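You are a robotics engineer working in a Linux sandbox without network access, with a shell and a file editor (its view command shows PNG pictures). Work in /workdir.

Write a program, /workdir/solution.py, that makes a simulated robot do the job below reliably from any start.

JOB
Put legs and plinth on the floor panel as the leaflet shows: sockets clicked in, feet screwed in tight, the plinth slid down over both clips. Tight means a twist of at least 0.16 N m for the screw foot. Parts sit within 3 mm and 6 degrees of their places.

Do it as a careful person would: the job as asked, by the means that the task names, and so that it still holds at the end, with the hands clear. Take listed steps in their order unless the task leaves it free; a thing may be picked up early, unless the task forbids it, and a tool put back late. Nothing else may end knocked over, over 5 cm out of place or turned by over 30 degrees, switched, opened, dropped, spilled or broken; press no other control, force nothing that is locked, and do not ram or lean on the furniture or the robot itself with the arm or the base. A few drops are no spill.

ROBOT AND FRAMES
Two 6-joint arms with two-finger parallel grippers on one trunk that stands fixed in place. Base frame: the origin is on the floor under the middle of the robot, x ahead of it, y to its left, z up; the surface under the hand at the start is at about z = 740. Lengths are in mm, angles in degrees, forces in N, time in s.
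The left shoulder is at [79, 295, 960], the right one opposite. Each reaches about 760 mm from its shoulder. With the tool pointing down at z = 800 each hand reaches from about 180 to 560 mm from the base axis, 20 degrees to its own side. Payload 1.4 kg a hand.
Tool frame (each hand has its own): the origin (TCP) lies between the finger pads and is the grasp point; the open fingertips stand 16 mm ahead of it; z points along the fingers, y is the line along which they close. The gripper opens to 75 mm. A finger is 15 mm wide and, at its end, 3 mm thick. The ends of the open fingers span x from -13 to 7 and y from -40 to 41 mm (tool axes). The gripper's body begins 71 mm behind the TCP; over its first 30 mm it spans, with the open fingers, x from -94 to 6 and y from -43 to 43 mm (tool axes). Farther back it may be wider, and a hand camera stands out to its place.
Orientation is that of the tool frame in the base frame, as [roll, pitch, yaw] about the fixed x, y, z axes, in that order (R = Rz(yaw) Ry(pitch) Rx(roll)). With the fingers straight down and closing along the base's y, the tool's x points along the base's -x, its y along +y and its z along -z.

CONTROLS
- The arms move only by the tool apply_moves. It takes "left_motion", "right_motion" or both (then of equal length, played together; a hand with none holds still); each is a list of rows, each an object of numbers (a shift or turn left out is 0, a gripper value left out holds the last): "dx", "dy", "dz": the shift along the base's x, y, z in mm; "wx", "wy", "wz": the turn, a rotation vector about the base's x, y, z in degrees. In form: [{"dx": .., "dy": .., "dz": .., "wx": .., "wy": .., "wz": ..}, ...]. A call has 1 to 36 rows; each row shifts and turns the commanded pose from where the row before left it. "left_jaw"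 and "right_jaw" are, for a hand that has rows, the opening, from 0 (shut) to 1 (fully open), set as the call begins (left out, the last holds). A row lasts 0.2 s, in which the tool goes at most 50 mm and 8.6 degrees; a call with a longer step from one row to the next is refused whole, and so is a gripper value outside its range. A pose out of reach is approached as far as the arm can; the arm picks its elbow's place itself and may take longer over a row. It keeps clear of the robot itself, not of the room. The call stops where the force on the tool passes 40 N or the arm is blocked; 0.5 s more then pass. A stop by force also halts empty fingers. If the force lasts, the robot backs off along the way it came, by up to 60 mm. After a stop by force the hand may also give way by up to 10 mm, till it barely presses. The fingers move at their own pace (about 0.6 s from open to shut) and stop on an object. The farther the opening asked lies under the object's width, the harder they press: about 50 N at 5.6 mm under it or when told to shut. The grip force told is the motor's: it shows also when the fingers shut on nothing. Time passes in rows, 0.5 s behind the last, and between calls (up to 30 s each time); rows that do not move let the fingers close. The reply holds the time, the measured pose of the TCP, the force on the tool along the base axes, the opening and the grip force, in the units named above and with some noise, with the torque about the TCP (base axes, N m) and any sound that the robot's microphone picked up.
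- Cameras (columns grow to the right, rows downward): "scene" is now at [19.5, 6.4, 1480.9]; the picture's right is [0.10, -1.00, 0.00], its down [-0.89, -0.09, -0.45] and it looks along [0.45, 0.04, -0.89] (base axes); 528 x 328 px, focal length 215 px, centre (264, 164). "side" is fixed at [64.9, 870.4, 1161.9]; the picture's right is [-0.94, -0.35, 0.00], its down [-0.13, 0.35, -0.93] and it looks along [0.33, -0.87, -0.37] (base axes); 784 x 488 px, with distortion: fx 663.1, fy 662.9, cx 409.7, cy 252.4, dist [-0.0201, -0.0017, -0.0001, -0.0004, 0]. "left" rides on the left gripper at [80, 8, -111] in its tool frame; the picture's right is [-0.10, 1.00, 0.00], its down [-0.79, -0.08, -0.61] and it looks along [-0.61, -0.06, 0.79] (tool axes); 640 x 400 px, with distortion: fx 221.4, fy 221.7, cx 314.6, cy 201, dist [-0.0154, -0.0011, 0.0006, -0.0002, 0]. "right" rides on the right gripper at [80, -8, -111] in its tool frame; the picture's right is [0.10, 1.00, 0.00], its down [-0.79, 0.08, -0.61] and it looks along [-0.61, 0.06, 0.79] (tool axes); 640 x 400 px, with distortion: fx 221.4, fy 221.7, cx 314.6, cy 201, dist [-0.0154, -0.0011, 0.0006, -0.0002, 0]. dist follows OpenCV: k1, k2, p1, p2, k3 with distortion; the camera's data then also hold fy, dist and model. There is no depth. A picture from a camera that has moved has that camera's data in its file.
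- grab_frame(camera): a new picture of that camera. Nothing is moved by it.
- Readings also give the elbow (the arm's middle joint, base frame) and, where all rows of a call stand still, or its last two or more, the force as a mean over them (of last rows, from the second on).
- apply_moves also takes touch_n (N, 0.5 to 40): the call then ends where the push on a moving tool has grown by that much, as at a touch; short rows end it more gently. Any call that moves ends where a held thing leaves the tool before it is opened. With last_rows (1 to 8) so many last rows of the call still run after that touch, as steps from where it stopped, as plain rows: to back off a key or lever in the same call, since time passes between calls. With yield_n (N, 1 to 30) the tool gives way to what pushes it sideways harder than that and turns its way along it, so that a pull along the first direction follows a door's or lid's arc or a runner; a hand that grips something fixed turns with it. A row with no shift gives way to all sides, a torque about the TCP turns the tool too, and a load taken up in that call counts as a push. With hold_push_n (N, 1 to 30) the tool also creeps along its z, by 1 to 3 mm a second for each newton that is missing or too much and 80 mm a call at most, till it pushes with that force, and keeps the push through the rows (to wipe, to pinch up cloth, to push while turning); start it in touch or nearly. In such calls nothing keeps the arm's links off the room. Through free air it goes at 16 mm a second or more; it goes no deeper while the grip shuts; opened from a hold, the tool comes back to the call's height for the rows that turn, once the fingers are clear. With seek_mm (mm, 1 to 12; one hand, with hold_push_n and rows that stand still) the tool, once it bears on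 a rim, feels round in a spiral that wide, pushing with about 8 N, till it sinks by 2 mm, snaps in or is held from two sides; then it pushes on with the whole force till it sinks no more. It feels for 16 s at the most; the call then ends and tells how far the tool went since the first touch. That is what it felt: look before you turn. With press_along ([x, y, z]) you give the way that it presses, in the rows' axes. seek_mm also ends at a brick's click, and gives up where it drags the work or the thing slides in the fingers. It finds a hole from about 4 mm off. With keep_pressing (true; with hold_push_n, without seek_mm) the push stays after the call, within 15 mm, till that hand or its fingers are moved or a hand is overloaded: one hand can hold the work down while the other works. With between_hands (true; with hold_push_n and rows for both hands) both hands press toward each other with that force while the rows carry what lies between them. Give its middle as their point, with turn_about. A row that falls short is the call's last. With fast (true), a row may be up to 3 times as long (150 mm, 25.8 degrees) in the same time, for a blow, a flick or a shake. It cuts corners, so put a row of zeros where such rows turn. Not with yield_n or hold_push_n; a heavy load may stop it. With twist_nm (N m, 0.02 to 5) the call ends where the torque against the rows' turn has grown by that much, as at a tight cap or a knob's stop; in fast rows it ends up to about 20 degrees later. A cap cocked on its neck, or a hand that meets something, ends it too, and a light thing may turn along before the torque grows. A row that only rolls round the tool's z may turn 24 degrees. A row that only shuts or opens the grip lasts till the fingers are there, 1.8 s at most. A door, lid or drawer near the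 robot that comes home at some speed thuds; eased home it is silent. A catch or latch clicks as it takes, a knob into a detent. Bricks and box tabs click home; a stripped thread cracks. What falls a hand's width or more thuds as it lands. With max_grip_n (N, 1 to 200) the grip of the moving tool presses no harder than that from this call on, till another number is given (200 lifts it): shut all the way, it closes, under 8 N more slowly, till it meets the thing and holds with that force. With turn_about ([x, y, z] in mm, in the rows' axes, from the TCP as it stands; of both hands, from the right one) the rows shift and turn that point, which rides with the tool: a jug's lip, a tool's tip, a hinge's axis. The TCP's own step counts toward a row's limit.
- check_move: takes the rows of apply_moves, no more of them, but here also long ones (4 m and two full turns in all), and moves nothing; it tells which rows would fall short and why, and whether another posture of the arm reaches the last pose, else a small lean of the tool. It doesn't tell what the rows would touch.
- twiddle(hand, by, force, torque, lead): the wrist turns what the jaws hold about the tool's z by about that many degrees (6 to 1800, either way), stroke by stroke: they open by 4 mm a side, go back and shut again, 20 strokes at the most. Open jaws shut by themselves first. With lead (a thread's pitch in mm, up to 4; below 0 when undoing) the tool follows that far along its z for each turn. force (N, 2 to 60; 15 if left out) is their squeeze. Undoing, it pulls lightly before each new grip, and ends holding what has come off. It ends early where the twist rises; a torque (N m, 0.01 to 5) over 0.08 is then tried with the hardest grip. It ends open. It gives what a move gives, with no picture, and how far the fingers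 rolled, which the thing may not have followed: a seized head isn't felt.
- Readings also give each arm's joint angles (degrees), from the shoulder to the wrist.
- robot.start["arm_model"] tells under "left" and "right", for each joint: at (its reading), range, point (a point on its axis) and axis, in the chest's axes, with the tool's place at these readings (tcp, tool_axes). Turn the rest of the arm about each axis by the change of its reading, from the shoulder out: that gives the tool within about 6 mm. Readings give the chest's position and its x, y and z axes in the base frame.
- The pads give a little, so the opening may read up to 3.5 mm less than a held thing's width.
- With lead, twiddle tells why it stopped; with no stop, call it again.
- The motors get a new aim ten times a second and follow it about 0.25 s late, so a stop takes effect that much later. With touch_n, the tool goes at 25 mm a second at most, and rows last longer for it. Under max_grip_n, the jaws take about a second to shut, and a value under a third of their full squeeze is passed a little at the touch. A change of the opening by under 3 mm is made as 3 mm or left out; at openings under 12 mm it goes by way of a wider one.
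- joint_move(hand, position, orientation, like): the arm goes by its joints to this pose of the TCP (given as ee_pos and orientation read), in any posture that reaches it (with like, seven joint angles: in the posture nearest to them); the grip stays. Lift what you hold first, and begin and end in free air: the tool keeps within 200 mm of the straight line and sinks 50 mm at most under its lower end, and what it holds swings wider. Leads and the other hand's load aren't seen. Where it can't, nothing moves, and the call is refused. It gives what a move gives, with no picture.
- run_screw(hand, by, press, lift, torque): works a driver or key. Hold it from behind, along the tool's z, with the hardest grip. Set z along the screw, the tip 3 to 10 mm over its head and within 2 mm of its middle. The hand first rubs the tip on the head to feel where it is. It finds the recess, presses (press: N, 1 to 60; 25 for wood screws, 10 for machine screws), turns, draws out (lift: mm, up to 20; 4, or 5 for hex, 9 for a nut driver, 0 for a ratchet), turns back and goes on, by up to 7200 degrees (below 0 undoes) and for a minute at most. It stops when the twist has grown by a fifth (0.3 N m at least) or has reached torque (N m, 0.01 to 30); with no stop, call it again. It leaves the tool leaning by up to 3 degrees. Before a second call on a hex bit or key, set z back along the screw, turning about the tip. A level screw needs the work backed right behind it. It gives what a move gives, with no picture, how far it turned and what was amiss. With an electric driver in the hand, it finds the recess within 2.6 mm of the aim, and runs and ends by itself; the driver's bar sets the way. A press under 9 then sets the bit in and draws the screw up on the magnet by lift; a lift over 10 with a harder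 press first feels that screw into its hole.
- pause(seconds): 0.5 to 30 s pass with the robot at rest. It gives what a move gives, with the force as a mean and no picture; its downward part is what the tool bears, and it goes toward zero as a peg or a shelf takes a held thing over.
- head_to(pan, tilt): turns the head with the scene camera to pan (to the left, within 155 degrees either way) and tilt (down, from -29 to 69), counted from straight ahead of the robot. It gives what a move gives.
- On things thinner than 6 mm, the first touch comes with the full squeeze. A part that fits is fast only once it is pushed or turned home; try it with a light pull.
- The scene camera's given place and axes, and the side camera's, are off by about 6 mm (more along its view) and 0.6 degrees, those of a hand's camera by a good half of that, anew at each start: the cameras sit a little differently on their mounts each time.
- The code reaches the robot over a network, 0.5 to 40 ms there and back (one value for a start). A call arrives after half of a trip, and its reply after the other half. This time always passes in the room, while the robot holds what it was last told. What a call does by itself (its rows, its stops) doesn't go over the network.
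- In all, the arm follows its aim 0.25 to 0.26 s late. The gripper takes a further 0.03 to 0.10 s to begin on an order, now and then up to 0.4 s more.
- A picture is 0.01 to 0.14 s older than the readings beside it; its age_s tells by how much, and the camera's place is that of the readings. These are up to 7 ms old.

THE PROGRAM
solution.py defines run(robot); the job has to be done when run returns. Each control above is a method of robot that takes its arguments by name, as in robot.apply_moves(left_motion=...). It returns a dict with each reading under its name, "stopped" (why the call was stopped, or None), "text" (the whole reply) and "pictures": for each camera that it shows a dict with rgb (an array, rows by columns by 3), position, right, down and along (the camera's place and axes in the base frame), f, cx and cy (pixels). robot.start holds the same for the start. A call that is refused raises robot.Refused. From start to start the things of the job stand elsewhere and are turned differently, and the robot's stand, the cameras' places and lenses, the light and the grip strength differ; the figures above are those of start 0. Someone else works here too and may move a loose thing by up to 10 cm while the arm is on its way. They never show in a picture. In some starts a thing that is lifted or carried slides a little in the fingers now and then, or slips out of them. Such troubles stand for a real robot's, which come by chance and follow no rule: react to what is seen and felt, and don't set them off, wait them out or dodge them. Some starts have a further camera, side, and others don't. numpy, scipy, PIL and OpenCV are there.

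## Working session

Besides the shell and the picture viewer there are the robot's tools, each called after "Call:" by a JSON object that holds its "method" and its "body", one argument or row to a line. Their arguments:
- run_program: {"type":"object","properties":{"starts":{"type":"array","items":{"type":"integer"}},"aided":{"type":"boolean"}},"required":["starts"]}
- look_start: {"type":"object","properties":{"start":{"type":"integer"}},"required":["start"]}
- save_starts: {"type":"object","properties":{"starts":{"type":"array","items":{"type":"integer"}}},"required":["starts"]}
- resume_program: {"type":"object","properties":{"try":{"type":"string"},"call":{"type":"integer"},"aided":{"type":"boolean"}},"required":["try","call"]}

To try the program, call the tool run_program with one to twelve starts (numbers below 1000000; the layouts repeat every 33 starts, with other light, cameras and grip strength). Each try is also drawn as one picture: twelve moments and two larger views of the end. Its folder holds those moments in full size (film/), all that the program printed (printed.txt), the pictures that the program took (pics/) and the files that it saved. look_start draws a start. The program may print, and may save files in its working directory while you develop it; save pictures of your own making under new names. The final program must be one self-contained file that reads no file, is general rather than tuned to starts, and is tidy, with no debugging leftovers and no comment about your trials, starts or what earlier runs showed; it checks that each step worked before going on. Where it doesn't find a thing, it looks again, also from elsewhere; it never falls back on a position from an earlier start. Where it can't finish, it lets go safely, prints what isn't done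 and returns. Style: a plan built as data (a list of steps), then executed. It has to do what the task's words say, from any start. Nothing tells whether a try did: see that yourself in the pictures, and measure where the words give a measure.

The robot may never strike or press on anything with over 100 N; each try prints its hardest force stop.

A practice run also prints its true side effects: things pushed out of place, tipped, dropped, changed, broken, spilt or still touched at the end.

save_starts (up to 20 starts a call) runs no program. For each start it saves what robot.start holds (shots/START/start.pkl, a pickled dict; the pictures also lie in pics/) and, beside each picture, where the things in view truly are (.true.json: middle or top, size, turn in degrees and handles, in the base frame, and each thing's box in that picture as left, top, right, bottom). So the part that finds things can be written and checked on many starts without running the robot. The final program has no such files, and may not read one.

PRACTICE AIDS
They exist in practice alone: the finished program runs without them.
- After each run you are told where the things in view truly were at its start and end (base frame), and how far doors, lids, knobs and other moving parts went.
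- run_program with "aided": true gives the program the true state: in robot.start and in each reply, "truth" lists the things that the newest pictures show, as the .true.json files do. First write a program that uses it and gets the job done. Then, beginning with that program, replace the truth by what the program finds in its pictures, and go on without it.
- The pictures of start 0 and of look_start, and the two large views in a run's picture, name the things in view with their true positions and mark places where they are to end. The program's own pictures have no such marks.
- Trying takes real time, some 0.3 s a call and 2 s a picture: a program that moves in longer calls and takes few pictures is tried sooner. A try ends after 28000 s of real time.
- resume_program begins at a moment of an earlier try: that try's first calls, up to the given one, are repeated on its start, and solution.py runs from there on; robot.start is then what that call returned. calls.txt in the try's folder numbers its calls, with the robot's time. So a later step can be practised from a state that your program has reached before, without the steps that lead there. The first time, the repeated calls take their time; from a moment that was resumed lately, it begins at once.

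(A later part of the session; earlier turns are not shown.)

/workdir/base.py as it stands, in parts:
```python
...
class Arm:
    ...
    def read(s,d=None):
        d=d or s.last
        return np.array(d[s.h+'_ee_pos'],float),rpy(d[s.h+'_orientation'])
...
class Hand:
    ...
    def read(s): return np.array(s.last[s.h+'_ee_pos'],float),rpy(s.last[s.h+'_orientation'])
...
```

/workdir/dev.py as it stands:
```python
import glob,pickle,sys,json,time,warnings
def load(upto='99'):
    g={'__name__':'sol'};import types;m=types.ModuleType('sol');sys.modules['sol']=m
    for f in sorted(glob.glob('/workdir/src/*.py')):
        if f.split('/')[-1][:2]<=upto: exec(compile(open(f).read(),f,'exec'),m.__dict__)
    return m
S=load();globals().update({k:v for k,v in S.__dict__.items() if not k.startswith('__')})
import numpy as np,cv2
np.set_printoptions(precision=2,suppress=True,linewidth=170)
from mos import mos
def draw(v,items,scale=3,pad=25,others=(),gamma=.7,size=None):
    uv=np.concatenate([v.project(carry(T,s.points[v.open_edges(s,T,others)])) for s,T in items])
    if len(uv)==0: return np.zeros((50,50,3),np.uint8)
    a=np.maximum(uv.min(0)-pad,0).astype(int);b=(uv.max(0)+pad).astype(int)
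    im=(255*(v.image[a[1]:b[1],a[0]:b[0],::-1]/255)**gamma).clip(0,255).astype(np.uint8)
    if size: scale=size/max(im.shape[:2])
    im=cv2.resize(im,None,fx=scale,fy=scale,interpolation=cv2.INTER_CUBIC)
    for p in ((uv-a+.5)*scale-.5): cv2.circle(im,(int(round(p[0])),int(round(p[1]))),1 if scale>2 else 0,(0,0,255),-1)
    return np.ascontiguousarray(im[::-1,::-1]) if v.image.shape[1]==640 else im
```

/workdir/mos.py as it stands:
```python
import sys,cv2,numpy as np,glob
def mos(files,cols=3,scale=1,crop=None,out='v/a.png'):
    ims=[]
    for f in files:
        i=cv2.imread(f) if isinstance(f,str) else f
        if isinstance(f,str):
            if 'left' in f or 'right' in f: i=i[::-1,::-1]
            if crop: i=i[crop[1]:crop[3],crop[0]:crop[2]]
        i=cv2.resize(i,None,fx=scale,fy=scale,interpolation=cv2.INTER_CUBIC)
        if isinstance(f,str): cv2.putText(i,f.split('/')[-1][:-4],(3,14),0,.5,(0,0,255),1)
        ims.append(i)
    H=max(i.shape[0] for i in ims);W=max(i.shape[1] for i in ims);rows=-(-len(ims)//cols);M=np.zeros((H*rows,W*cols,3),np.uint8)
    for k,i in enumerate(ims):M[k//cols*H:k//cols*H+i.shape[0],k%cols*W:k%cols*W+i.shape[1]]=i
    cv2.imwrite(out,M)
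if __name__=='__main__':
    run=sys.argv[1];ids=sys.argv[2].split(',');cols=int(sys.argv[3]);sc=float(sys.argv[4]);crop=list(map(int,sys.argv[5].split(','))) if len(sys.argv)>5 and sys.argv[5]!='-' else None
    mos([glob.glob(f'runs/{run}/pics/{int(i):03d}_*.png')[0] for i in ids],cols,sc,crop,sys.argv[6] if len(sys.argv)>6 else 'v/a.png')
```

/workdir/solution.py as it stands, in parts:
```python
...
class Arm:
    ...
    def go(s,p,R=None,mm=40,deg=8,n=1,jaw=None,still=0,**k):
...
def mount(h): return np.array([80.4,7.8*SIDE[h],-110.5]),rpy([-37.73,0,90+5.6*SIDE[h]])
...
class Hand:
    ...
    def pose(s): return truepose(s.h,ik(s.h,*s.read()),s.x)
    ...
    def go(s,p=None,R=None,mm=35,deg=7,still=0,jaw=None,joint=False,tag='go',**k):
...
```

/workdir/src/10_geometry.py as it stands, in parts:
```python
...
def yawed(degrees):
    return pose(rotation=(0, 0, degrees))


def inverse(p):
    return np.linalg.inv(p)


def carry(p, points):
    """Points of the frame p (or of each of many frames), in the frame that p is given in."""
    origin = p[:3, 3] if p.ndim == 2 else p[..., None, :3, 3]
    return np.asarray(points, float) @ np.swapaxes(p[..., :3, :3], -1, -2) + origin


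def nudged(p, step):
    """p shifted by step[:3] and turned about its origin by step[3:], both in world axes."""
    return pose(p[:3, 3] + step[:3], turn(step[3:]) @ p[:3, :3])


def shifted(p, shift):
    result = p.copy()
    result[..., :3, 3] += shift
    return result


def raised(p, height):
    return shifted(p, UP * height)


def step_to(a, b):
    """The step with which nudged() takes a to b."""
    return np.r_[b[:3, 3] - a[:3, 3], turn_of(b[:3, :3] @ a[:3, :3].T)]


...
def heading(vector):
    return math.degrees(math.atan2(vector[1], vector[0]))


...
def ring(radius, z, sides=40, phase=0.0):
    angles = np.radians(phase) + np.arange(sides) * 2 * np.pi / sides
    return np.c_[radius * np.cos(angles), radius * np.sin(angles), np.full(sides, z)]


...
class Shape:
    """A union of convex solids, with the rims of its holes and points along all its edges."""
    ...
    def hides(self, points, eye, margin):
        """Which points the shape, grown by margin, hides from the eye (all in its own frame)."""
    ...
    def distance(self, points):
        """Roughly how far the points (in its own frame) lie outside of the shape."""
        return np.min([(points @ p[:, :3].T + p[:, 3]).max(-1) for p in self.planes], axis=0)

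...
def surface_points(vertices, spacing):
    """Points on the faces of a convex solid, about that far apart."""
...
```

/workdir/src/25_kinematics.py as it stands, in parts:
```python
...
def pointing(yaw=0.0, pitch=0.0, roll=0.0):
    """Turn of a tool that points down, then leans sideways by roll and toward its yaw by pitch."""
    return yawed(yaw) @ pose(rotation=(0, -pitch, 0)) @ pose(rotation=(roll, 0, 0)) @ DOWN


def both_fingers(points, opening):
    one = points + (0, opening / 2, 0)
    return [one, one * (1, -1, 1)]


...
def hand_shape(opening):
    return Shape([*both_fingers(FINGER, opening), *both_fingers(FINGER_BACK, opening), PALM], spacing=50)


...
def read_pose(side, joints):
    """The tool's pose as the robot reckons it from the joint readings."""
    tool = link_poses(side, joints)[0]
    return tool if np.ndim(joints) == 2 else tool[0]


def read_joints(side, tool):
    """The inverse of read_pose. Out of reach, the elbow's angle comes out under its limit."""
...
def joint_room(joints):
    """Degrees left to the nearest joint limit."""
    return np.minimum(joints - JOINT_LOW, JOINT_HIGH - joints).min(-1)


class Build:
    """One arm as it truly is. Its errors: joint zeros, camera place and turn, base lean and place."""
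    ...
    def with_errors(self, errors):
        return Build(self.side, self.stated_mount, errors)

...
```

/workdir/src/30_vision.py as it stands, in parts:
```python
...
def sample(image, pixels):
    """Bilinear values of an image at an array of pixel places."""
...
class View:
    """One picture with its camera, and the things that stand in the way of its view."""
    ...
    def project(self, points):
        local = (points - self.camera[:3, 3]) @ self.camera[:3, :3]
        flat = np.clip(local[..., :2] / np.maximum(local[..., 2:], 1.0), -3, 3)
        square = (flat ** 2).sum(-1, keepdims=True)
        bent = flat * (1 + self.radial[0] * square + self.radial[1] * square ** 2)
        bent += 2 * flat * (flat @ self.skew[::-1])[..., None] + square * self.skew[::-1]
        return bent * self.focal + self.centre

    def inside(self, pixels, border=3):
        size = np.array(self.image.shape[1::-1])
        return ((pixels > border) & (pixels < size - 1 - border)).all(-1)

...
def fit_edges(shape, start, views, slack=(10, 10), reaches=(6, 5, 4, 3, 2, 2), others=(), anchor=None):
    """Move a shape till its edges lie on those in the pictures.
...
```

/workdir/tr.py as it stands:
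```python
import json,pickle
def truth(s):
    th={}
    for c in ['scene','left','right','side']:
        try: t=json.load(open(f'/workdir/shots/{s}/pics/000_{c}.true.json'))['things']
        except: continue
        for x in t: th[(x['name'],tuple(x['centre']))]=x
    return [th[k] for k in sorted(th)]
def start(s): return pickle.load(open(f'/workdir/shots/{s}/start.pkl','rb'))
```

```bash
cd /workdir; cat > src/40_arm.py <<'E'
# ---------------------------------------------------------------- moving an arm

FULL_OPENING = 75.0
ROW_KEYS = ("dx", "dy", "dz", "wx", "wy", "wz")


class Setback(Exception):
    """Something didn't go as planned; another look and another go may mend it."""


def rows_needed(a, b, mm, degrees):
    step = step_to(a, b)
    return max(1, math.ceil(np.linalg.norm(step[:3]) / mm), math.ceil(np.linalg.norm(step[3:]) / degrees))


def between(a, b, count):
    """Poses on the straight way from a (left out) to b."""
    step = step_to(a, b)
    return np.array([nudged(a, step * (k + 1) / count) for k in range(count)])


class Arm:
    """One arm. joints is where it has got to, aim where it was last told to go."""

    def __init__(self, robot, name, side):
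        self.robot, self.name, self.side = robot, name, side
        self.note(robot.start)
        stated_camera = View(robot.start["pictures"][name]).stated
        self.build = Build(side, inverse(read_pose(side, self.joints)) @ stated_camera)
        self.aim = self.joints

    def note(self, reply):
        def value(key):
            return np.array(reply[f"{self.name}_{key}"], float)

        axes = Rotation.from_euler("xyz", value("orientation"), True).as_matrix()
        self.joints = read_joints(self.side, pose(value("ee_pos"), axes))
        self.opening, self.force, self.torque = float(value("opening")), value("force"), value("torque")
        self.reply = reply

    @property
    def tool(self):
        return self.build.tool(self.joints)

    @property
    def aimed(self):
        return self.build.tool(self.aim)

    def play(self, path, opening=None, **options):
        """Send the aim through a list of joint readings, one to a row. Tells whether it got through."""
        if opening is not None:
            options[f"{self.name}_jaw"] = float(np.clip(opening / FULL_OPENING, 0, 1))
        for first in range(0, len(path), 36):
            piece = np.clip(path[first:first + 36], JOINT_LOW - 0.5, JOINT_HIGH + 0.5)
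            poses = read_pose(self.side, np.r_[[self.aim], piece])
            rows = []
            for a, b in zip(poses, poses[1:]):
                count = rows_needed(a, b, 48, 8.3)
                rows += [dict(zip(ROW_KEYS, (step_to(a, b) / count).round(4).tolist()))] * count
            for start in range(0, len(rows), 36):
                self.note(self.robot.apply_moves(**{f"{self.name}_motion": rows[start:start + 36]}, **options))
                if self.reply["stopped"] or "out of reach" in self.reply["text"]:
                    self.aim = self.joints
                    return False
            self.aim = piece[-1]
        return True

    def straight(self, goal, mm=25, degrees=6):
        """The path on which the aim goes straight to a tool pose."""
        return self.build.joints(between(self.aimed, goal, rows_needed(self.aimed, goal, mm, degrees)))

    def line(self, goal, mm=25, degrees=6, **options):
        return self.play(self.straight(goal, mm, degrees), **options)

    def settle(self, goal, tolerance=1.0, tries=3):
        """In free air, take out what sag and friction have left between the tool and its goal."""
        for _ in range(tries):
            if np.linalg.norm(step_to(self.tool, goal) * (1, 1, 0.5, 1, 1, 1)) < tolerance:
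                break
            self.play([self.aim + self.build.joints(goal) - self.joints])

    def set_fingers(self, opening, **options):
        self.play([self.aim], opening, **options)

    def look(self):
        view = View(self.robot.grab_frame(camera=self.name)["pictures"][self.name])
        view.joints = read_joints(self.side, view.stated @ inverse(self.build.stated_mount))
        view.arm, view.opening = self, self.opening
        self.joints = view.joints
        return self.place_camera(view)

    def place_camera(self, view):
        view.camera = self.build.camera(view.joints)
        view.covers = [(hand_shape(round(view.opening)), self.build.tool(view.joints))]
        return view
E
cat > src/45_room.py <<'E'
# ---------------------------------------------------------------- keeping clear

FAR = 40.0
BASE_PLATE = Shape([box((-200, 160), (-445, 445), (600, 882))], spacing=500)
LEAFLET = Shape([np.r_[box((0, 400), (-330, 330), (700,)), box((135, 400), (-330, 330), (1030,))]], spacing=500)
TRAY_CLUTTER_Z = 766.0


@functools.cache
def hand_points(opening):
    """Points on the fingertips, and on the rest of the hand."""
    tips = np.concatenate(both_fingers(surface_points(FINGER_TIP, 7), opening))
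    finger = np.r_[surface_points(FINGER, 14), surface_points(FINGER_BACK, 16)]
    rest = [*both_fingers(finger[finger[:, 2] < -12], opening),
            surface_points(PALM, 26), surface_points(CAMERA_STALK, 22)]
    return tips, np.concatenate(rest)


def gaps(points, obstacles):
    """For each cloud of points (n x m x 3), how near it comes to the obstacles."""
    flat = points.reshape(-1, 3)
    least = np.full(len(flat), FAR * 2)
    for shape, place in obstacles:
        corners = carry(place, shape.corners)
        near = np.arange(len(flat))
        for axis in (2, 0, 1):
            values = flat[near, axis]
            near = near[(values > corners[:, axis].min() - FAR * 2) & (values < corners[:, axis].max() + FAR * 2)]
        if len(near):
            least[near] = np.minimum(least[near], shape.distance(carry(inverse(place), flat[near])))
    return least.reshape(points.shape[:-1]).min(-1)


def clearance(arm, joints, opening, obstacles):
    """How far the fingertips, and how far hand and forearm, keep from table and obstacles."""
    tools, (_, elbow, knuckle, wrist) = (lambda t, p: (t, p.swapaxes(0, 1)))(*arm.build.links(joints))
    tips, rest = (carry(tools, points) for points in hand_points(round(opening)))
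    links = np.stack([wrist, wrist + 45 * tools[:, :3, 2], knuckle, (2 * knuckle + elbow) / 3], 1)
    tip_gap = np.minimum(gaps(tips, obstacles), tips[..., 2].min(1) - TABLE_Z)
    rest_gap = np.minimum(gaps(rest, obstacles), rest[..., 2].min(1) - TRAY_CLUTTER_Z + 8)
    link_gap = np.minimum(gaps(links, obstacles), links[..., 2].min(1) - TRAY_CLUTTER_Z) - 42
    return np.minimum(tip_gap, FAR), np.minimum(np.minimum(rest_gap, link_gap), FAR - 5)


def lifted(arm, joints, level):
    """Joints that bring the tool up to a level: straight up while it reaches, then by the shoulder."""
    tool = arm.build.tool(joints)
    rise = max(0.0, level - tool[2, 3])
    for share in (1, 0.75, 0.5, 0.25, 0):
        result = arm.build.joints(raised(tool, rise * share))
        if joint_room(result) > 2:
            break
    lever = np.hypot(tool[0, 3] - 80, tool[1, 3] - 300 * arm.side)
    return result - np.degrees(rise * (1 - share) / lever) * np.eye(6)[1]


def joint_path(arm, stops, mm=36, degrees=7):
    path = []
    for a, b in zip(stops, stops[1:]):
        poses = arm.build.tool(np.linspace(a, b, 7))
        count = 6 * max(np.linalg.norm(step_to(p, q).reshape(2, 3), axis=1).dot([1 / mm, 0]).clip(
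            np.linalg.norm(step_to(p, q)[3:]) / degrees) for p, q in zip(poses, poses[1:]))
        path += list(np.linspace(a, b, math.ceil(count) + 1)[1:])
    return np.array(path or [stops[-1]])


def route(arm, goal, obstacles, load=None, margin=18):
    """A path of joint readings to the goal, as low as it can go clear of everything."""
    options = []
    for level in (0, 860, 890, 920, 950, 980, 1020):
        stops = [arm.aim, lifted(arm, arm.aim, level), lifted(arm, goal, level), goal]
        path = np.r_[[arm.aim], joint_path(arm, stops, 14, 4)]
        room = np.minimum(*clearance(arm, path, arm.opening, obstacles))
        if load is not None:
            points = carry(arm.build.tool(path), load)
            room = np.minimum(room, np.minimum(gaps(points, obstacles), points[..., 2].min(1) - TRAY_CLUTTER_Z))
        places = arm.build.tool(path)[:, :3, 3]
        aside = np.linalg.norm(places[:, None, :2] - places[[0, -1], :2], axis=2)
        wanted = np.minimum(margin, (room[[0, -1]] - 2 + 0.3 * aside).min(1))
        options.append(((room - wanted).min(), level, stops))
        if options[-1][0] >= 0:
            break
    return joint_path(arm, max(options)[2])
E
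cat > src/50_calibration.py <<'E'
# ---------------------------------------------------------------- the panel as a yardstick

BORDER = np.concatenate([carry(yawed(a), np.c_[np.full(9, 149.5), np.linspace(-135, 135, 9), np.zeros(9)])
                         for a in range(0, 360, 90)])
OUTWARD = np.repeat([yawed(a)[:3, 0] for a in range(0, 360, 90)], 9, axis=0)


def brightness(view, points):
    """Logarithm of the blue value, in which the white panel stands out most from wood."""
    pixels = view.project(points)
    return np.where(view.inside(pixels), np.log(sample(view.image[..., 2].copy(), pixels) + 5), np.nan)


def outline_score(view, places):
    """For many panel poses: how much paler the picture is just inside the outline than outside."""
    outside = brightness(view, carry(places, BORDER + 20 * OUTWARD))
    score = 0
    for inset in (4, 14):
        contrast = brightness(view, carry(places, BORDER - inset * OUTWARD)) - outside
        score = score + np.nan_to_num(np.clip(contrast, -0.1, 0.2)).mean(-1) / 0.4
    return score


def hole_score(view, place):
    """How dark the picture is where this pose has the holes."""
    around = brightness(view, carry(place, HOLES[:, None] + ring(11, 0, 6)))
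    depth = np.sort(around, axis=1)[:, 1] - brightness(view, carry(place, HOLES))
    return np.nan_to_num(np.clip(depth, 0, 0.4)).mean() / 0.4


def find_panel(view):
    """The panel's pose in the head camera's picture, but for quarter turns."""
    spots = box(range(260, 700, 10), range(-260, 270, 10), (PANEL_Z,))
    places = np.concatenate([shifted(np.tile(yawed(yaw), (len(spots), 1, 1)), spots) for yaw in range(-45, 45, 5)])
    scores = outline_score(view, places)
    fits = [fit_edges(PANEL, places[k], [view], (10, 10, 0.1, 0.1, 0.1, 5), (3, 3, 2)) for k in np.argsort(-scores)[:5]]
    best = max(fits, key=lambda fit: fit.support)
    return best.place if scores.max() > 0.45 and best.support > 0.25 else None


class Calibration:
    """Finds both arms' errors, and the panel's place, from hand pictures of the panel."""

    def __init__(self, arms, panel):
        self.arms, self.first_panel, self.sightings = arms, panel, []
        self.spread = np.r_[Build.SPREAD, Build.SPREAD, 8, 8, 2]
        self.values = np.zeros(len(self.spread))
        self.covariance = np.diag(self.spread ** 2)
        self.random = np.random.default_rng(0)

    def unpack(self, values):
        x, y, yaw = values[-3:]
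        builds = {arm: arm.build.with_errors(values[17 * k:17 * k + 17]) for k, arm in enumerate(self.arms)}
        return builds, nudged(self.first_panel, np.array([x, y, 0, 0, 0, yaw]))

    @property
    def panel(self):
        return self.unpack(self.values)[1]

    def viewpoints(self, arm, obstacles, count):
        """Postures, as unlike as may be, from which the hand's camera sees most of the panel."""
        low, high = (-260, -100, 890, -70, -20, -35), (40, 330, 1000, 70, 40, 35)
        draws = self.random.uniform(low, high, (3000, 6))
        tools = np.array([shifted(pointing(*d[3:]), (self.panel[0, 3] + d[0], arm.side * d[1], d[2])) for d in draws])
        joints = arm.build.joints(tools)
        joints = joints[joint_room(joints) > 6]
        joints = joints[np.minimum(*clearance(arm, joints, FULL_OPENING, obstacles)) >= 30]
        marks = carry(self.panel, np.r_[HOLES, BORDER[::2]])
        shares = []
        for q in joints:
            tool = arm.build.tool(q)
            local = carry(inverse(tool @ arm.build.mount), marks)
            shown = (np.abs(local[:, :2]) < local[:, 2:] * (1.25, 0.8)).all(1)
            shown &= ~hand_shape(75).hides(carry(inverse(tool), marks), arm.build.mount[:3, 3], 3)
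            shares.append(shown.mean() - local[:, 2].mean() / 2000)
        joints = joints[np.argsort(shares)[::-1][:max(40, len(joints) // 4)]]
        chosen = [joints[0]]
        while len(chosen) < count:
            chosen.append(joints[np.linalg.norm(joints[:, None] - chosen, axis=2).min(1).argmax()])
        ordered = [chosen.pop(0)]
        while chosen:
            ordered.append(chosen.pop(int(np.linalg.norm(chosen - ordered[-1], axis=1).argmin())))
        return ordered

    def sight(self, view):
        """Fit the panel in a hand picture, from wherever the errors not yet known may have put it."""
        draws = self.random.multivariate_normal(self.values, self.covariance * 1.5, 500)
        places = [self.panel]
        for builds, panel in map(self.unpack, draws):
            places.append(view.camera @ inverse(builds[view.arm].camera(view.joints)) @ panel)
        places = np.array(places)
        best = [0, *np.argsort(-outline_score(view, places))[:4]]
        fits = [fit_edges(PANEL, places[k], [view], (20, 6), (10, 8, 6, 4, 3, 2)) for k in best]
        place = max(fits, key=lambda fit: fit.support).place
        if not self.sightings:
            quarter = yawed(max(range(0, 360, 90), key=lambda a: hole_score(view, place @ yawed(a))))
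            self.first_panel, place = self.first_panel @ quarter, place @ quarter
        fit = fit_edges(PANEL, place, [view], (20, 6), (3, 2, 2))
        return fit if fit.support > 0.4 and fit.seen > 80 and hole_score(view, fit.place) > 0.35 else None

    def add(self, view):
        fit = self.sight(view)
        if fit:
            doubt = np.linalg.inv(fit.information + 1e-3 * np.eye(6)) + np.diag([0.3] * 3 + [0.08] * 3) ** 2
            self.sightings.append((view, view.camera, fit.place, np.linalg.cholesky(np.linalg.inv(doubt)).T))
            self.solve()
        return fit

    def misfit(self, values):
        builds, panel = self.unpack(values)
        misses = [weight @ step_to(place, camera @ inverse(builds[view.arm].camera(view.joints)) @ panel)
                  for view, camera, place, weight in self.sightings]
        return np.concatenate([*misses, values / self.spread])

    def solve(self):
        result = least_squares(self.misfit, self.values, loss="soft_l1", f_scale=2, x_scale=self.spread, max_nfev=6)
        self.values, self.covariance = result.x, np.linalg.inv(result.jac.T @ result.jac)
        for arm, build in self.unpack(self.values)[0].items():
            arm.build = build
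E
cat > mk.sh <<'E'
#!/bin/bash
# usage: mk.sh exp_file  -> dev solution.py
cd /workdir; (for f in src/*.py; do cat $f; echo; echo; done; cat harness.py $1) > solution.py; python3 -m py_compile solution.py
E
chmod +x mk.sh
cat > harness.py <<'E'
import os, pickle, threading, time, traceback, sys
np.set_printoptions(precision=2, suppress=True, linewidth=170)
def watchdog(sec):
    t = threading.Timer(sec, lambda: os._exit(3)); t.daemon = True; t.start()
LOGF = []
def log(*a):
    if not LOGF: LOGF.append(open('log.txt', 'w'))
    print(*a, file=LOGF[0], flush=True)
class Spy:
    """logs calls; keeps truth"""
    def __init__(s, r): s.r = r; s.start = r.start; s.Refused = r.Refused; s.n = 0; s.calls = []; s.truth = list(r.start.get('truth') or [])
    def __getattr__(s, k):
        f = getattr(s.r, k)
        def g(**a):
            d = f(**a); s.n += 1
            if d.get('truth'): s.truth = d['truth']
            s.calls.append((k, a, {x: y for x, y in d.items() if x != 'pictures'}))
            return d
        return g
E
cat > e1.py <<'E'
def run(robot):
    watchdog(1200); robot = Spy(robot); t0 = time.time()
    arms = [Arm(robot, 'left', 1), Arm(robot, 'right', -1)]
    slab = (Shape([box((150, 900), (-700, 700), (700, 855))], spacing=900), pose())
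    obs = [slab, (BASE_PLATE, pose())]
    def park(a): a.play(route(a, a.build.joints(shifted(pointing(20 * a.side, 5), (270, 430 * a.side, 960))), obs), 75)
    for a in arms: park(a)
    robot.head_to(pan=0, tilt=62)
    sv = View(robot.grab_frame(camera='scene')['pictures']['scene'])
    panel = find_panel(sv); print('panel', panel[:3, 3], heading(panel[:, 0]))
    cal = Calibration(arms, panel); obs.append((LEAFLET, pose((panel[0, 3] + 230, panel[1, 3], 0))))
    V = []; sup = []
    try:
      for a in arms:
        for q in cal.viewpoints(a, obs, 8):
            ok = a.play(route(a, q, obs)); v = a.look(); v.n = robot.n; V.append(v); t1 = time.time(); f = cal.add(v); sup.append(round(float(f.support), 2) if f else 0)
            log(a.name, robot.n, ok, q, f and (f.support, f.seen, step_to(cal.panel, f.place)), time.time() - t1)
        for x, y, z, yaw, pitch in [(470, 230, 930, 0, 25), (360, 230, 920, 0, 0), (260, 240, 930, 0, -12), (270, 450, 930, 10, -12), (370, 450, 920, 0, 0), (470, 430, 930, 0, 25)]:
            q = a.build.joints(shifted(pointing(yaw * a.side, pitch), (x, y * a.side, z))); log('survey', joint_room(q))
            ok = a.play(route(a, q, obs)); v = a.look(); v.n = robot.n; V.append(v)
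        park(a)
    finally:
        print(sup, cal.panel[:3, 3], heading(cal.panel[:, 0]), 'rms', np.sqrt((cal.misfit(cal.values)[:-37] ** 2).mean()), 't', round(time.time() - t0), robot.calls[-1][2].get('time'))
        log(cal.values)
        pickle.dump(dict(values=cal.values, panel=cal.panel, mounts=[a.build.stated_mount for a in arms], views=[(v.arm.name, v.n, v.joints, v.opening) for v in V]), open('state.pkl', 'wb'))
E
./mk.sh e1.py; python3 - <<'E'
from dev import *
from tr import *
for s in (9,10,23):
    t=time.time();p=find_panel(View(start(s)['pictures']['scene']));print(s,p[:3,3],heading(p[:,0]),[(x['centre'],x['yaw']) for x in truth(s) if x['name']=='floor panel'][0],time.time()-t)
class R: start=start(0)
a=Arm(R,'left',1);cal=Calibration([a,Arm(R,'right',-1)],pose((418,0,758)))
obs=[(Shape([box((150, 900), (-700, 700), (700, 855))], spacing=900), pose()),(BASE_PLATE,pose())]
t=time.time();Q=cal.viewpoints(a,obs,8);print(np.array(Q),time.time()-t);print(a.build.tool(np.array(Q))[:,:3,3]);t=time.time();print(len(route(a,Q[0],obs)),time.time()-t)
v=View(R.start['pictures']['left']);v.joints=a.joints;v.arm=a;v.opening=75;a.place_camera(v);t=time.time();f=cal.add(v);print(f and (f.support,f.seen),time.time()-t,cal.values)
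for x, y, z, yaw, pitch in [(470, 230, 930, 0, 25), (360, 230, 920, 0, 0), (260, 240, 930, 0, -12), (270, 450, 930, 10, -12), (370, 450, 920, 0, 0), (470, 430, 930, 0, 25),(270,430,960,20,5)]: print(a.build.joints(shifted(pointing(yaw, pitch), (x, y, z))))
E
```

```text
9 [515.33  50.54 758.  ] -0.28631860998925074 ([510.0, 50.0, 749.0], -90.0) 0.7823178768157959
10 [539.72  52.3  758.  ] 2.530991204756767 ([538.0, 44.0, 749.0], -178.0) 0.691643238067627
23 [442.71  50.99 758.  ] -7.894913757195599 ([427.0, 48.0, 749.0], -7.0) 0.8277742862701416
[[ 14.07 -18.19 134.88  35.32  63.36 -42.19]
 [-41.48 -15.94 128.82  80.48  71.18  -6.43]
 [ 10.44  19.18  96.74  64.62  60.93  27.32]
 [ 42.25  42.81  59.04  70.02 113.67 -29.25]
 [ -4.9   26.63  87.21  76.68  53.97 -72.17]
 [ 39.28 -61.42 139.91  60.95 118.45  -3.43]
 [ 81.2  -16.22 130.02  52.06 128.36  54.5 ]
 [ 37.01  44.08  44.81  78.48  87.09 105.21]] 0.9626388549804688
[[305.68 188.83 930.81]
 [167.48 329.67 957.32]
 [349.26 146.6  947.08]
 [446.98  65.26 941.17]
 [395.12 264.56 925.13]
 [208.57 283.8  999.13]
 [168.67  88.94 943.56]
 [437.24 -48.   984.79]]
14 0.008170843124389648
(np.float64(0.6124771470916498), np.float64(347.81965553841144)) 0.335146427154541 [-0.4  -0.4  -0.45 -1.27  0.19  1.12 -0.23  0.17 -0.36  0.01 -0.06 -0.05 -0.06 -0.17  0.88  0.64  1.35 -0.   -0.    0.    0.    0.   -0.   -0.   -0.   -0.    0.   -0.
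 -0.    0.   -0.    0.    0.    0.   -0.57 -0.41 -0.36]
[10.97 19.66 95.26 42.75 94.28  8.48]
[12.04 19.04 97.55 65.71 89.83 10.53]
[ 12.77   8.28 111.94  73.81  87.27  11.  ]
[-29.23  17.66 100.28  75.63  93.94 -20.31]
[-22.47  26.2   87.46  68.6   89.92 -23.99]
[-18.41  23.07  90.41  44.97  82.08 -18.31]
[-29.99  -0.09 109.87  67.55  89.04 -11.47]
```

```bash
cd /workdir; python3 - <<'E'
s=open('src/50_calibration.py').read()
s=s.replace('''        low, high = (-260, -100, 890, -70, -20, -35), (40, 330, 1000, 70, 40, 35)
''','''        middle = self.panel[0, 3]
        low, high = (max(235, middle - 260), -100, 890, -70, -20, -35), (middle + 40, 330, 1000, 70, 40, 35)
''').replace("(self.panel[0, 3] + d[0], arm.side * d[1], d[2])","d[:3] * (1, arm.side, 1)")
open('src/50_calibration.py','w').write(s)
E
./mk.sh e1.py
```

```text
(no output)
```

Call:
{"method": "run_program", "body": {
  "starts": [0,4,9,20,23],
  "aided": true
}}

```text
start 0: the program ran to its end; ended at 96 s after 62 calls; force stops 0; side effects: none; picture: runs/008_start0/film.png
truly, at the start (base frame, mm): floor panel middle [418.0, -4.0, 749.0], turned -92.0 degrees; leg tube middle [217.0, 418.0, 794.0], turned -140.0 degrees; plinth clip middle [512.0, -229.0, 756.0], turned 141.0 degrees; leg tube middle [324.0, 222.0, 795.0], turned -90.0 degrees; plinth clip middle [523.0, -325.0, 753.0], turned 41.0 degrees; leg tube middle [396.0, 222.0, 795.0], turned -90.0 degrees; leg tube middle [553.0, 254.0, 785.0], turned 9.0 degrees; short plinth middle [360.0, -403.0, 799.0], turned 0.0 degrees; leg socket middle [346.0, 405.0, 767.0], turned -156.0 degrees; leg socket middle [482.0, 408.0, 767.0], turned -50.0 degrees; leg socket middle [295.0, 308.0, 768.0], turned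 -90.0 degrees; leg socket middle [404.0, 303.0, 768.0], turned 12.0 degrees; screw foot middle [268.0, -223.0, 771.0], turned -90.0 degrees; screw foot middle [313.0, -313.0, 770.0], turned -83.0 degrees; screw foot middle [355.0, -223.0, 771.0], turned -90.0 degrees; screw foot middle [414.0, -304.0, 770.0], turned -173.0 degrees
truly, at the end (base frame, mm): floor panel middle [418.0, -4.0, 749.0], turned -92.0 degrees; leg tube middle [217.0, 418.0, 794.0], turned -140.0 degrees; plinth clip middle [512.0, -229.0, 756.0], turned 141.0 degrees; leg tube middle [324.0, 222.0, 795.0], turned -90.0 degrees; plinth clip middle [523.0, -325.0, 753.0], turned 41.0 degrees; leg tube middle [396.0, 222.0, 795.0], turned -90.0 degrees; leg tube middle [553.0, 254.0, 785.0], turned 9.0 degrees; short plinth middle [360.0, -403.0, 799.0], turned 0.0 degrees; leg socket middle [346.0, 405.0, 767.0], turned -156.0 degrees; leg socket middle [482.0, 408.0, 767.0], turned -50.0 degrees; leg socket middle [295.0, 308.0, 768.0], turned -90.0 degrees; leg socket middle [404.0, 303.0, 768.0], turned 12.0 degrees; screw foot middle [268.0, -223.0, 771.0], turned -90.0 degrees; screw foot middle [313.0, -313.0, 770.0], turned -83.0 degrees; screw foot middle [355.0, -223.0, 771.0], turned -90.0 degrees; screw foot middle [414.0, -304.0, 770.0], turned -173.0 degrees
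panel [421.1    7.46 758.  ] -2.717524126201568
[0.74, 0.72, 0.84, 0.83, 0.88, 0.75, 0.78, 0.87, 0.69, 0.82, 0.83, 0.85, 0.91, 0.84, 0.73, 0.91] [426.95   0.95 758.  ] -92.40709154322428 rms 1.300788488169382 t 88 95.7

start 4: the program ran to its end; ended at 91 s after 62 calls; force stops 0; side effects: none; picture: runs/008_start4/film.png
truly, at the start (base frame, mm): floor panel middle [410.0, 0.0, 749.0], turned -90.0 degrees; leg tube middle [285.0, 199.0, 794.0], turned 123.0 degrees; plinth clip middle [505.0, -220.0, 756.0], turned -114.0 degrees; leg tube middle [344.0, 199.0, 794.0], turned 16.0 degrees; plinth clip middle [556.0, -342.0, 756.0], turned -58.0 degrees; leg tube middle [429.0, 195.0, 794.0], turned 57.0 degrees; leg tube middle [653.0, 170.0, 757.0], turned 93.0 degrees; short plinth middle [438.0, -500.0, 752.0], turned 2.0 degrees; leg socket middle [379.0, 422.0, 767.0], turned -144.0 degrees; leg socket middle [522.0, 394.0, 768.0], turned -97.0 degrees; leg socket middle [348.0, 313.0, 768.0], turned -91.0 degrees; leg socket middle [457.0, 299.0, 768.0], turned -63.0 degrees; screw foot middle [364.0, -210.0, 770.0], turned 17.0 degrees; screw foot middle [318.0, -310.0, 771.0], turned -90.0 degrees; screw foot middle [479.0, -292.0, 770.0], turned -90.0 degrees; screw foot middle [405.0, -310.0, 771.0], turned -90.0 degrees
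truly, at the end (base frame, mm): floor panel middle [410.0, 0.0, 749.0], turned -90.0 degrees; leg tube middle [285.0, 199.0, 794.0], turned 123.0 degrees; plinth clip middle [505.0, -220.0, 756.0], turned -114.0 degrees; leg tube middle [344.0, 199.0, 794.0], turned 16.0 degrees; plinth clip middle [556.0, -342.0, 756.0], turned -58.0 degrees; leg tube middle [429.0, 195.0, 794.0], turned 57.0 degrees; leg tube middle [653.0, 170.0, 757.0], turned 93.0 degrees; short plinth middle [438.0, -500.0, 752.0], turned 2.0 degrees; leg socket middle [379.0, 422.0, 767.0], turned -144.0 degrees; leg socket middle [522.0, 394.0, 768.0], turned -97.0 degrees; leg socket middle [348.0, 313.0, 768.0], turned -91.0 degrees; leg socket middle [457.0, 299.0, 768.0], turned -63.0 degrees; screw foot middle [364.0, -210.0, 770.0], turned 17.0 degrees; screw foot middle [318.0, -310.0, 771.0], turned -90.0 degrees; screw foot middle [479.0, -292.0, 770.0], turned -90.0 degrees; screw foot middle [405.0, -310.0, 771.0], turned -90.0 degrees
panel [407.12   6.88 758.  ] -0.10125035401735404
[0.66, 0.78, 0.87, 0.87, 0.62, 0.76, 0.9, 0.72, 0, 0.62, 0.67, 0.75, 0.72, 0.82, 0.66, 0.61] [397.71   5.2  758.  ] -89.90736430785492 rms 3.5647218593206196 t 85 91.3

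start 9: the program ran to its end; ended at 93 s after 62 calls; force stops 0; side effects: none; picture: runs/008_start9/film.png
truly, at the start (base frame, mm): floor panel middle [510.0, 50.0, 749.0], turned -90.0 degrees; leg tube middle [394.0, 438.0, 794.0], turned -90.0 degrees; plinth clip middle [760.0, -170.0, 747.0], turned 6.0 degrees; leg tube middle [474.0, 272.0, 795.0], turned -90.0 degrees; plinth clip middle [670.0, -266.0, 753.0], turned -17.0 degrees; leg tube middle [536.0, 184.0, 774.0], turned 180.0 degrees; leg tube middle [674.0, 309.0, 785.0], turned 65.0 degrees; short plinth middle [510.0, -353.0, 799.0], turned 0.0 degrees; leg socket middle [498.0, 448.0, 767.0], turned -176.0 degrees; leg socket middle [606.0, 458.0, 768.0], turned 76.0 degrees; leg socket middle [445.0, 358.0, 768.0], turned -90.0 degrees; leg socket middle [575.0, 358.0, 768.0], turned -90.0 degrees; screw foot middle [412.0, -145.0, 770.0], turned 7.0 degrees; screw foot middle [585.0, -244.0, 770.0], turned -151.0 degrees; screw foot middle [505.0, -173.0, 771.0], turned -90.0 degrees; screw foot middle [497.0, -288.0, 770.0], turned 172.0 degrees
truly, at the end (base frame, mm): floor panel middle [510.0, 50.0, 749.0], turned -90.0 degrees; leg tube middle [394.0, 438.0, 794.0], turned -90.0 degrees; plinth clip middle [760.0, -170.0, 747.0], turned 6.0 degrees; leg tube middle [474.0, 272.0, 795.0], turned -90.0 degrees; plinth clip middle [670.0, -266.0, 753.0], turned -17.0 degrees; leg tube middle [536.0, 184.0, 774.0], turned 180.0 degrees; leg tube middle [674.0, 309.0, 785.0], turned 65.0 degrees; short plinth middle [510.0, -353.0, 799.0], turned 0.0 degrees; leg socket middle [498.0, 448.0, 767.0], turned -176.0 degrees; leg socket middle [606.0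, 458.0, 768.0], turned 76.0 degrees; leg socket middle [445.0, 358.0, 768.0], turned -90.0 degrees; leg socket middle [575.0, 358.0, 768.0], turned -90.0 degrees; screw foot middle [412.0, -145.0, 770.0], turned 7.0 degrees; screw foot middle [585.0, -244.0, 770.0], turned -151.0 degrees; screw foot middle [505.0, -173.0, 771.0], turned -90.0 degrees; screw foot middle [497.0, -288.0, 770.0], turned 172.0 degrees
panel [516.17  50.25 758.  ] -0.20748703456733636
[0.86, 0.8, 0.89, 0.83, 0.81, 0.73, 0.72, 0.76, 0.75, 0.82, 0.73, 0.68, 0.59, 0.75, 0.82, 0.63] [514.34  49.36 758.  ] -90.21695665088052 rms 1.6716641821180798 t 88 92.9

start 20: the program ran to its end; ended at 93 s after 62 calls; force stops 0; side effects: none; picture: runs/008_start20/film.png
truly, at the start (base frame, mm): floor panel middle [436.0, 47.0, 749.0], turned -88.0 degrees; leg tube middle [314.0, 481.0, 794.0], turned 151.0 degrees; plinth clip middle [708.0, -212.0, 747.0], turned 51.0 degrees; leg tube middle [424.0, 272.0, 795.0], turned -90.0 degrees; plinth clip middle [551.0, -240.0, 756.0], turned -72.0 degrees; leg tube middle [496.0, 272.0, 795.0], turned -90.0 degrees; leg tube middle [707.0, 292.0, 756.0], turned -88.0 degrees; short plinth middle [545.0, -464.0, 753.0], turned 179.0 degrees; leg socket middle [395.0, 445.0, 768.0], turned -90.0 degrees; leg socket middle [604.0, 473.0, 763.0], turned 52.0 degrees; leg socket middle [395.0, 358.0, 768.0], turned -90.0 degrees; leg socket middle [525.0, 358.0, 768.0], turned -90.0 degrees; screw foot middle [368.0, -173.0, 771.0], turned -90.0 degrees; screw foot middle [368.0, -260.0, 771.0], turned -90.0 degrees; screw foot middle [455.0, -173.0, 771.0], turned -90.0 degrees; screw foot middle [455.0, -260.0, 771.0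], turned -90.0 degrees
truly, at the end (base frame, mm): floor panel middle [436.0, 47.0, 749.0], turned -88.0 degrees; leg tube middle [314.0, 481.0, 794.0], turned 151.0 degrees; plinth clip middle [708.0, -212.0, 747.0], turned 51.0 degrees; leg tube middle [424.0, 272.0, 795.0], turned -90.0 degrees; plinth clip middle [551.0, -240.0, 756.0], turned -72.0 degrees; leg tube middle [496.0, 272.0, 795.0], turned -90.0 degrees; leg tube middle [707.0, 292.0, 756.0], turned -88.0 degrees; short plinth middle [545.0, -464.0, 753.0], turned 179.0 degrees; leg socket middle [395.0, 445.0, 768.0], turned -90.0 degrees; leg socket middle [604.0, 473.0, 763.0], turned 52.0 degrees; leg socket middle [395.0, 358.0, 768.0], turned -90.0 degrees; leg socket middle [525.0, 358.0, 768.0], turned -90.0 degrees; screw foot middle [368.0, -173.0, 771.0], turned -90.0 degrees; screw foot middle [368.0, -260.0, 771.0], turned -90.0 degrees; screw foot middle [455.0, -173.0, 771.0], turned -90.0 degrees; screw foot middle [455.0, -260.0, 771.0], turned -90.0 degrees
panel [448.54  54.01 758.  ] 2.431576905839382
[0.78, 0.74, 0.82, 0.71, 0.81, 0.8, 0.84, 0.8, 0.77, 0.79, 0.85, 0.63, 0.72, 0.65, 0.55, 0.57] [442.41  49.95 758.  ] -88.13185322345167 rms 1.5439555807648502 t 85 92.6

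start 23: the program ran to its end; ended at 91 s after 62 calls; force stops 0; side effects: none; picture: runs/008_start23/film.png
truly, at the start (base frame, mm): floor panel middle [427.0, 48.0, 749.0], turned -7.0 degrees; leg tube middle [321.0, 431.0, 794.0], turned 78.0 degrees; plinth clip middle [671.0, -181.0, 747.0], turned -106.0 degrees; leg tube middle [390.0, 282.0, 794.0], turned -74.0 degrees; plinth clip middle [537.0, -215.0, 756.0], turned 158.0 degrees; leg tube middle [522.0, 325.0, 794.0], turned -121.0 degrees; leg tube middle [605.0, 279.0, 794.0], turned -21.0 degrees; short plinth middle [458.0, -381.0, 799.0], turned 156.0 degrees; leg socket middle [424.0, 489.0, 765.0], turned 88.0 degrees; leg socket middle [583.0, 456.0, 767.0], turned 176.0 degrees; leg socket middle [395.0, 358.0, 768.0], turned -90.0 degrees; leg socket middle [616.0, 355.0, 763.0], turned 124.0 degrees; screw foot middle [368.0, -173.0, 771.0], turned -90.0 degrees; screw foot middle [368.0, -260.0, 771.0], turned -90.0 degrees; screw foot middle [455.0, -173.0, 771.0], turned -90.0 degrees; screw foot middle [455.0, -260.0, 771.0], turned -90.0 degrees
truly, at the end (base frame, mm): floor panel middle [427.0, 48.0, 749.0], turned -7.0 degrees; leg tube middle [321.0, 431.0, 794.0], turned 78.0 degrees; plinth clip middle [671.0, -181.0, 747.0], turned -106.0 degrees; leg tube middle [390.0, 282.0, 794.0], turned -74.0 degrees; plinth clip middle [537.0, -215.0, 756.0], turned 158.0 degrees; leg tube middle [522.0, 325.0, 794.0], turned -121.0 degrees; leg tube middle [605.0, 279.0, 794.0], turned -21.0 degrees; short plinth middle [458.0, -381.0, 799.0], turned 156.0 degrees; leg socket middle [424.0, 489.0, 765.0], turned 88.0 degrees; leg socket middle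 [583.0, 456.0, 767.0], turned 176.0 degrees; leg socket middle [395.0, 358.0, 768.0], turned -90.0 degrees; leg socket middle [616.0, 355.0, 763.0], turned 124.0 degrees; screw foot middle [368.0, -173.0, 771.0], turned -90.0 degrees; screw foot middle [368.0, -260.0, 771.0], turned -90.0 degrees; screw foot middle [455.0, -173.0, 771.0], turned -90.0 degrees; screw foot middle [455.0, -260.0, 771.0], turned -90.0 degrees
panel [442.88  50.09 758.  ] -7.919825997573678
[0, 0.76, 0.68, 0.82, 0.81, 0.84, 0.85, 0.79, 0.79, 0.85, 0.55, 0.77, 0.67, 0.87, 0.77, 0.64] [425.95  49.25 758.  ] -7.330551892893251 rms 1.762485629850281 t 88 91.4
```

```bash
cd /workdir; cat >> dev.py <<'E'
def picture(run,n,cam):
    d=json.load(open(f'/workdir/runs/{run}/pics/{n:03d}_{cam}.json'));d['rgb']=cv2.imread(f'/workdir/runs/{run}/pics/{n:03d}_{cam}.png')[...,::-1];return d
def load_run(run):
    import tr
    st=pickle.load(open(f'/workdir/runs/{run}/state.pkl','rb'))
    arms=[Arm.__new__(Arm),Arm.__new__(Arm)]
    for k,(a,n,s) in enumerate(zip(arms,('left','right'),(1,-1))):
        a.name,a.side=n,s;a.build=Build(s,st['mounts'][k],st['values'][17*k:17*k+17])
    V=[]
    for h,n,q,o in st['views']:
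        v=View(picture(run,n,h));v.joints,v.opening,v.arm,v.n=q,o,arms[h=='right'],n;V.append(v.arm.place_camera(v))
    return arms,st,V
E
cat runs/008_start4/pics/007_left.json | head -c 400; ls runs/008_start4/pics | head -20 | tr '\n' ' '; cat > t6.py <<'E'
from dev import *
for s in sys.argv[1:]:
    arms,st,V=load_run(f'008_start{s}');print(st['values'][:17],'\n',st['values'][17:34])
    for v in V:
        f=fit_edges(PANEL,st['panel'],[v],(20,6),(6,4,3,2,2));print(v.n,round(f.support,2),round(f.seen),step_to(v.camera,st['panel']@inverse(f.place)@v.camera),np.sqrt(np.diag(np.linalg.inv(f.information+1e-3*np.eye(6)))),v.joints.round())
E
python3 t6.py 4
```

```text
{"position": [171.2, 351.8, 967.0], "right": [0.4413, 0.8973, 0.0141], "down": [0.1934, -0.1104, 0.9749], "along": [0.8763, -0.4275, -0.2223], "f": 221.4, "cx": 314.6, "cy": 201.0, "fy": 221.7, "dist": [-0.0154, -0.0011, 0.0006, -0.0002, 0], "model": "radial", "age_s": 0.044}000_left.json 000_left.png 000_right.json 000_right.png 000_scene.json 000_scene.png 000_side.json 000_side.png 005_scene.json 005_scene.png 007_left.json 007_left.png 010_left.json 010_left.png 012_left.json 012_left.png 015_left.json 015_left.png 017_left.json 017_left.png Traceback (most recent call last):
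  File "/workdir/t6.py", line 3, in <module>
    arms,st,V=load_run(f'008_start{s}');print(st['values'][:17],'\n',st['values'][17:34])
              ~~~~~~~~^^^^^^^^^^^^^^^^^
  File "/workdir/dev.py", line 30, in load_run
    v=View(picture(run,n,h));v.joints,v.opening,v.arm,v.n=q,o,arms[h=='right'],n;V.append(v.arm.place_camera(v))
           ~~~~~~~^^^^^^^^^
  File "/workdir/dev.py", line 21, in picture
    d=json.load(open(f'/workdir/runs/{run}/pics/{n:03d}_{cam}.json'));d['rgb']=cv2.imread(f'/workdir/runs/{run}/pics/{n:03d}_{cam}.png')[...,::-1];return d
                ~~~~^^^^^^^^^^^^^^^^^^^^^^^^^^^^^^^^^^^^^^^^^^^^^^^^
FileNotFoundError: [Errno 2] No such file or directory: '/workdir/runs/008_start4/pics/006_left.json'
```

```bash
cd /workdir; head -12 runs/008_start4/calls.txt | cut -c1-150; cut -c1-120 runs/008_start4/log.txt | head -4;  ls runs/008_start4/pics/*.png | xargs -n1 basename | tr '\n' ' '; python3 -c "
import pickle;print([v[1] for v in pickle.load(open('runs/008_start4/state.pkl','rb'))['views']])"
```

```text
1 2.4 s apply_moves
2 5.5 s apply_moves
3 6.6 s head_to
4 6.6 s grab_frame
5 10.4 s apply_moves
6 10.4 s grab_frame
7 13.2 s apply_moves
8 13.2 s grab_frame
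9 15.6 s apply_moves
10 15.6 s grab_frame
11 19.4 s apply_moves
12 19.4 s grab_frame
left 6 True [ -8.49 -32.42 143.77  34.13  69.41 -23.17] (np.float64(0.6568462414425078), np.float64(308.9772540808866), 
left 8 True [ 53.8  -11.9  131.69  24.23 108.71  16.63] (np.float64(0.7832499025260455), np.float64(318.6494203984071), 
left 10 True [ 66.9   24.11  89.34  73.87 126.78  58.9 ] (np.float64(0.8705881782912636), np.float64(286.8776548583298),
left 12 True [41.11 55.14 37.7  81.6  79.56 99.26] (np.float64(0.8740732116126058), np.float64(227.06073345218815), arra
000_left.png 000_right.png 000_scene.png 000_side.png 005_scene.png 007_left.png 010_left.png 012_left.png 015_left.png 017_left.png 020_left.png 023_left.png 025_left.png 028_left.png 030_left.png 032_left.png 035_left.png 037_left.png 039_left.png 043_right.png 046_right.png 048_right.png 051_right.png 053_right.png 056_right.png 058_right.png 061_right.png 063_right.png 066_right.png 068_right.png 070_right.png 073_right.png 075_right.png [6, 8, 10, 12, 14, 16, 18, 20, 22, 24, 26, 28, 30, 32, 35, 37, 39, 41, 43, 45, 47, 49, 51, 53, 55, 57, 59, 61]
```

```bash
cd /workdir; python3 - <<'E'
s=open('dev.py').read()
s=s.replace("    for h,n,q,o in st['views']:\n","    N=[n for n,c in piclist(run) if c in('left','right')]\n    for (h,_,q,o),n in zip(st['views'],N):\n")
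s+='''def piclist(run): return sorted((int(f.split('/')[-1].split('_')[0]),f.split('_')[-1][:-4]) for f in glob.glob(f'/workdir/runs/{run}/pics/*.png') if '/000_' not in f)
'''
open('dev.py','w').write(s)
E
python3 t6.py 4
```

```text
[ -0.68   0.13  -4.98  10.94  -1.13  -4.7   -3.4    2.49  -1.42  -0.45   0.19   0.07   0.46  -0.54   7.87   1.11 -29.34] 
 [-0.22  0.28 -0.88  5.03 -2.15 -0.59 -2.46 -1.21  0.35 -0.45  0.36  0.02 -0.95 -0.56  5.55  1.5  -8.64]
7 0.65 305 [-1.88 -2.05 -0.2   0.02 -0.02  0.18] [0.36 1.04 0.68 0.13 0.14 0.09] [ -9. -33. 144.  35.  69. -23.]
10 0.78 316 [-2.75  4.63  0.97 -0.08  0.2  -0.02] [0.21 0.22 0.33 0.13 0.11 0.08] [ 54. -12. 132.  24. 108.  17.]
12 0.87 285 [ 0.38  1.1  -1.07 -0.4  -0.08  0.06] [0.17 0.23 0.26 0.22 0.12 0.11] [ 67.  24.  90.  73. 126.  59.]
15 0.9 215 [ 1.71 -3.66 -8.08  0.99  0.62 -0.17] [0.24 0.15 0.28 0.18 0.21 0.06] [41. 55. 39. 77. 80. 99.]
17 0.77 279 [-1.6  -3.12  3.35  0.23 -0.41 -0.11] [0.18 0.26 0.46 0.16 0.22 0.09] [ 5. 21. 96. 65. 52. 30.]
20 0.77 282 [ 2.23 -0.62  2.42  0.04 -0.04  0.17] [0.19 0.31 0.43 0.26 0.16 0.09] [ 34. -16. 126.  40.  76.  96.]
23 0.9 256 [ 2.74  0.87  0.48 -0.13  0.28  0.01] [0.28 0.14 0.24 0.13 0.21 0.06] [ 43.  40.  63.  69. 114. -28.]
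25 0.72 257 [-0.74 -0.02 -0.6  -0.1  -0.37 -0.04] [0.35 0.59 0.39 0.11 0.21 0.23] [ -5.  28.  85.  77.  54. -72.]
28 0.77 155 [-2.04 -0.99  0.78 -0.12  0.2   0.04] [0.61 0.51 1.41 0.21 0.43 0.15] [11. 17. 97. 37. 95. 14.]
30 0.58 277 [-2.03 -9.29 10.05  1.83 -0.11  0.07] [0.23 0.76 1.47 0.39 0.29 0.13] [12. 16. 99. 59. 91. 16.]
32 0.51 314 [ -6.11 -19.25  41.18   5.28  -0.51   0.19] [0.41 1.06 2.41 0.7  0.18 0.12] [ 13.   5. 113.  68.  88.  16.]
35 0.36 239 [13.54 25.51 11.51 -0.91  1.75 -0.8 ] [0.69 1.71 1.91 0.46 0.58 0.35] [-30.  15. 102.  69.  95. -16.]
37 0.61 206 [-10.83 -11.59   4.1    0.78  -0.95   1.1 ] [0.58 1.2  1.25 0.23 0.31 0.28] [-23.  23.  89.  62.  91. -19.]
39 0.71 111 [-3.17 -1.59  0.09 -0.36  0.16  0.17] [2.39 3.46 4.   0.87 0.78 0.75] [-19.  21.  92.  39.  83. -13.]
43 0.64 302 [-1.02  0.93 -0.12  0.09 -0.19 -0.35] [0.51 0.65 0.65 0.16 0.17 0.11] [ 31. -37. 145.  35.  85. -10.]
46 0.61 337 [-0.38 -0.16  0.95 -0.06  0.13 -0.06] [0.32 0.23 0.44 0.18 0.14 0.09] [ 63.  -3. 128.  35. 130.  16.]
48 0.67 269 [ 1.05  0.92  0.48 -0.18  0.12 -0.04] [0.19 0.28 0.44 0.25 0.19 0.09] [ 62.  27.  73.  72. 114.   4.]
51 0.75 285 [ 0.26  1.98 -0.25  0.3  -0.02 -0.12] [0.24 0.25 0.31 0.17 0.11 0.1 ] [ 63.  13. 101.  75. 123.  76.]
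53 0.72 263 [ 0.04  1.25  0.7  -0.28  0.05  0.03] [0.19 0.34 0.33 0.22 0.14 0.09] [ 50.  -5. 128.  28.  97. 105.]
56 0.82 238 [-0.12 -0.42 -0.51 -0.    0.08  0.09] [0.27 0.16 0.33 0.18 0.23 0.07] [ 42.  48.  44.  79.  85. 104.]
58 0.66 303 [-1.27  1.77  0.16 -0.2  -0.24 -0.  ] [0.22 0.29 0.47 0.15 0.2  0.1 ] [ 2. 27. 91. 70. 60. 26.]
61 0.61 259 [-1.49  0.06 -1.38  0.15 -0.24 -0.04] [0.36 0.69 0.46 0.13 0.22 0.22] [ -9.  17.  93.  72.  55. -81.]
63 0.7 156 [-2.06 -0.32  2.87 -0.23  0.49 -0.39] [0.62 0.53 1.39 0.22 0.46 0.17] [10. 17. 96. 38. 95. 10.]
66 0.73 294 [-1.37  0.11  1.04 -0.08  0.03 -0.12] [0.13 0.37 0.6  0.16 0.15 0.08] [11. 17. 98. 61. 91. 11.]
68 0.59 295 [-1.21  2.66  6.18 -0.5  -0.32  0.09] [0.41 0.93 1.69 0.42 0.15 0.11] [ 11.   6. 112.  70.  89.  11.]
70 0.52 259 [ 2.2  -4.97  1.86  0.56  0.22  0.39] [0.54 1.1  1.08 0.27 0.27 0.23] [-31.  17. 100.  71.  96. -20.]
73 0.56 211 [-3.15 -0.38 -0.5   0.24 -0.03 -0.11] [0.46 1.14 0.91 0.15 0.24 0.22] [-24.  25.  87.  64.  92. -23.]
75 0.57 115 [-2.47 -4.1  -2.54  0.66  0.49 -0.1 ] [1.97 3.01 3.35 0.76 0.58 0.64] [-20.  23.  89.  41.  83. -17.]
```

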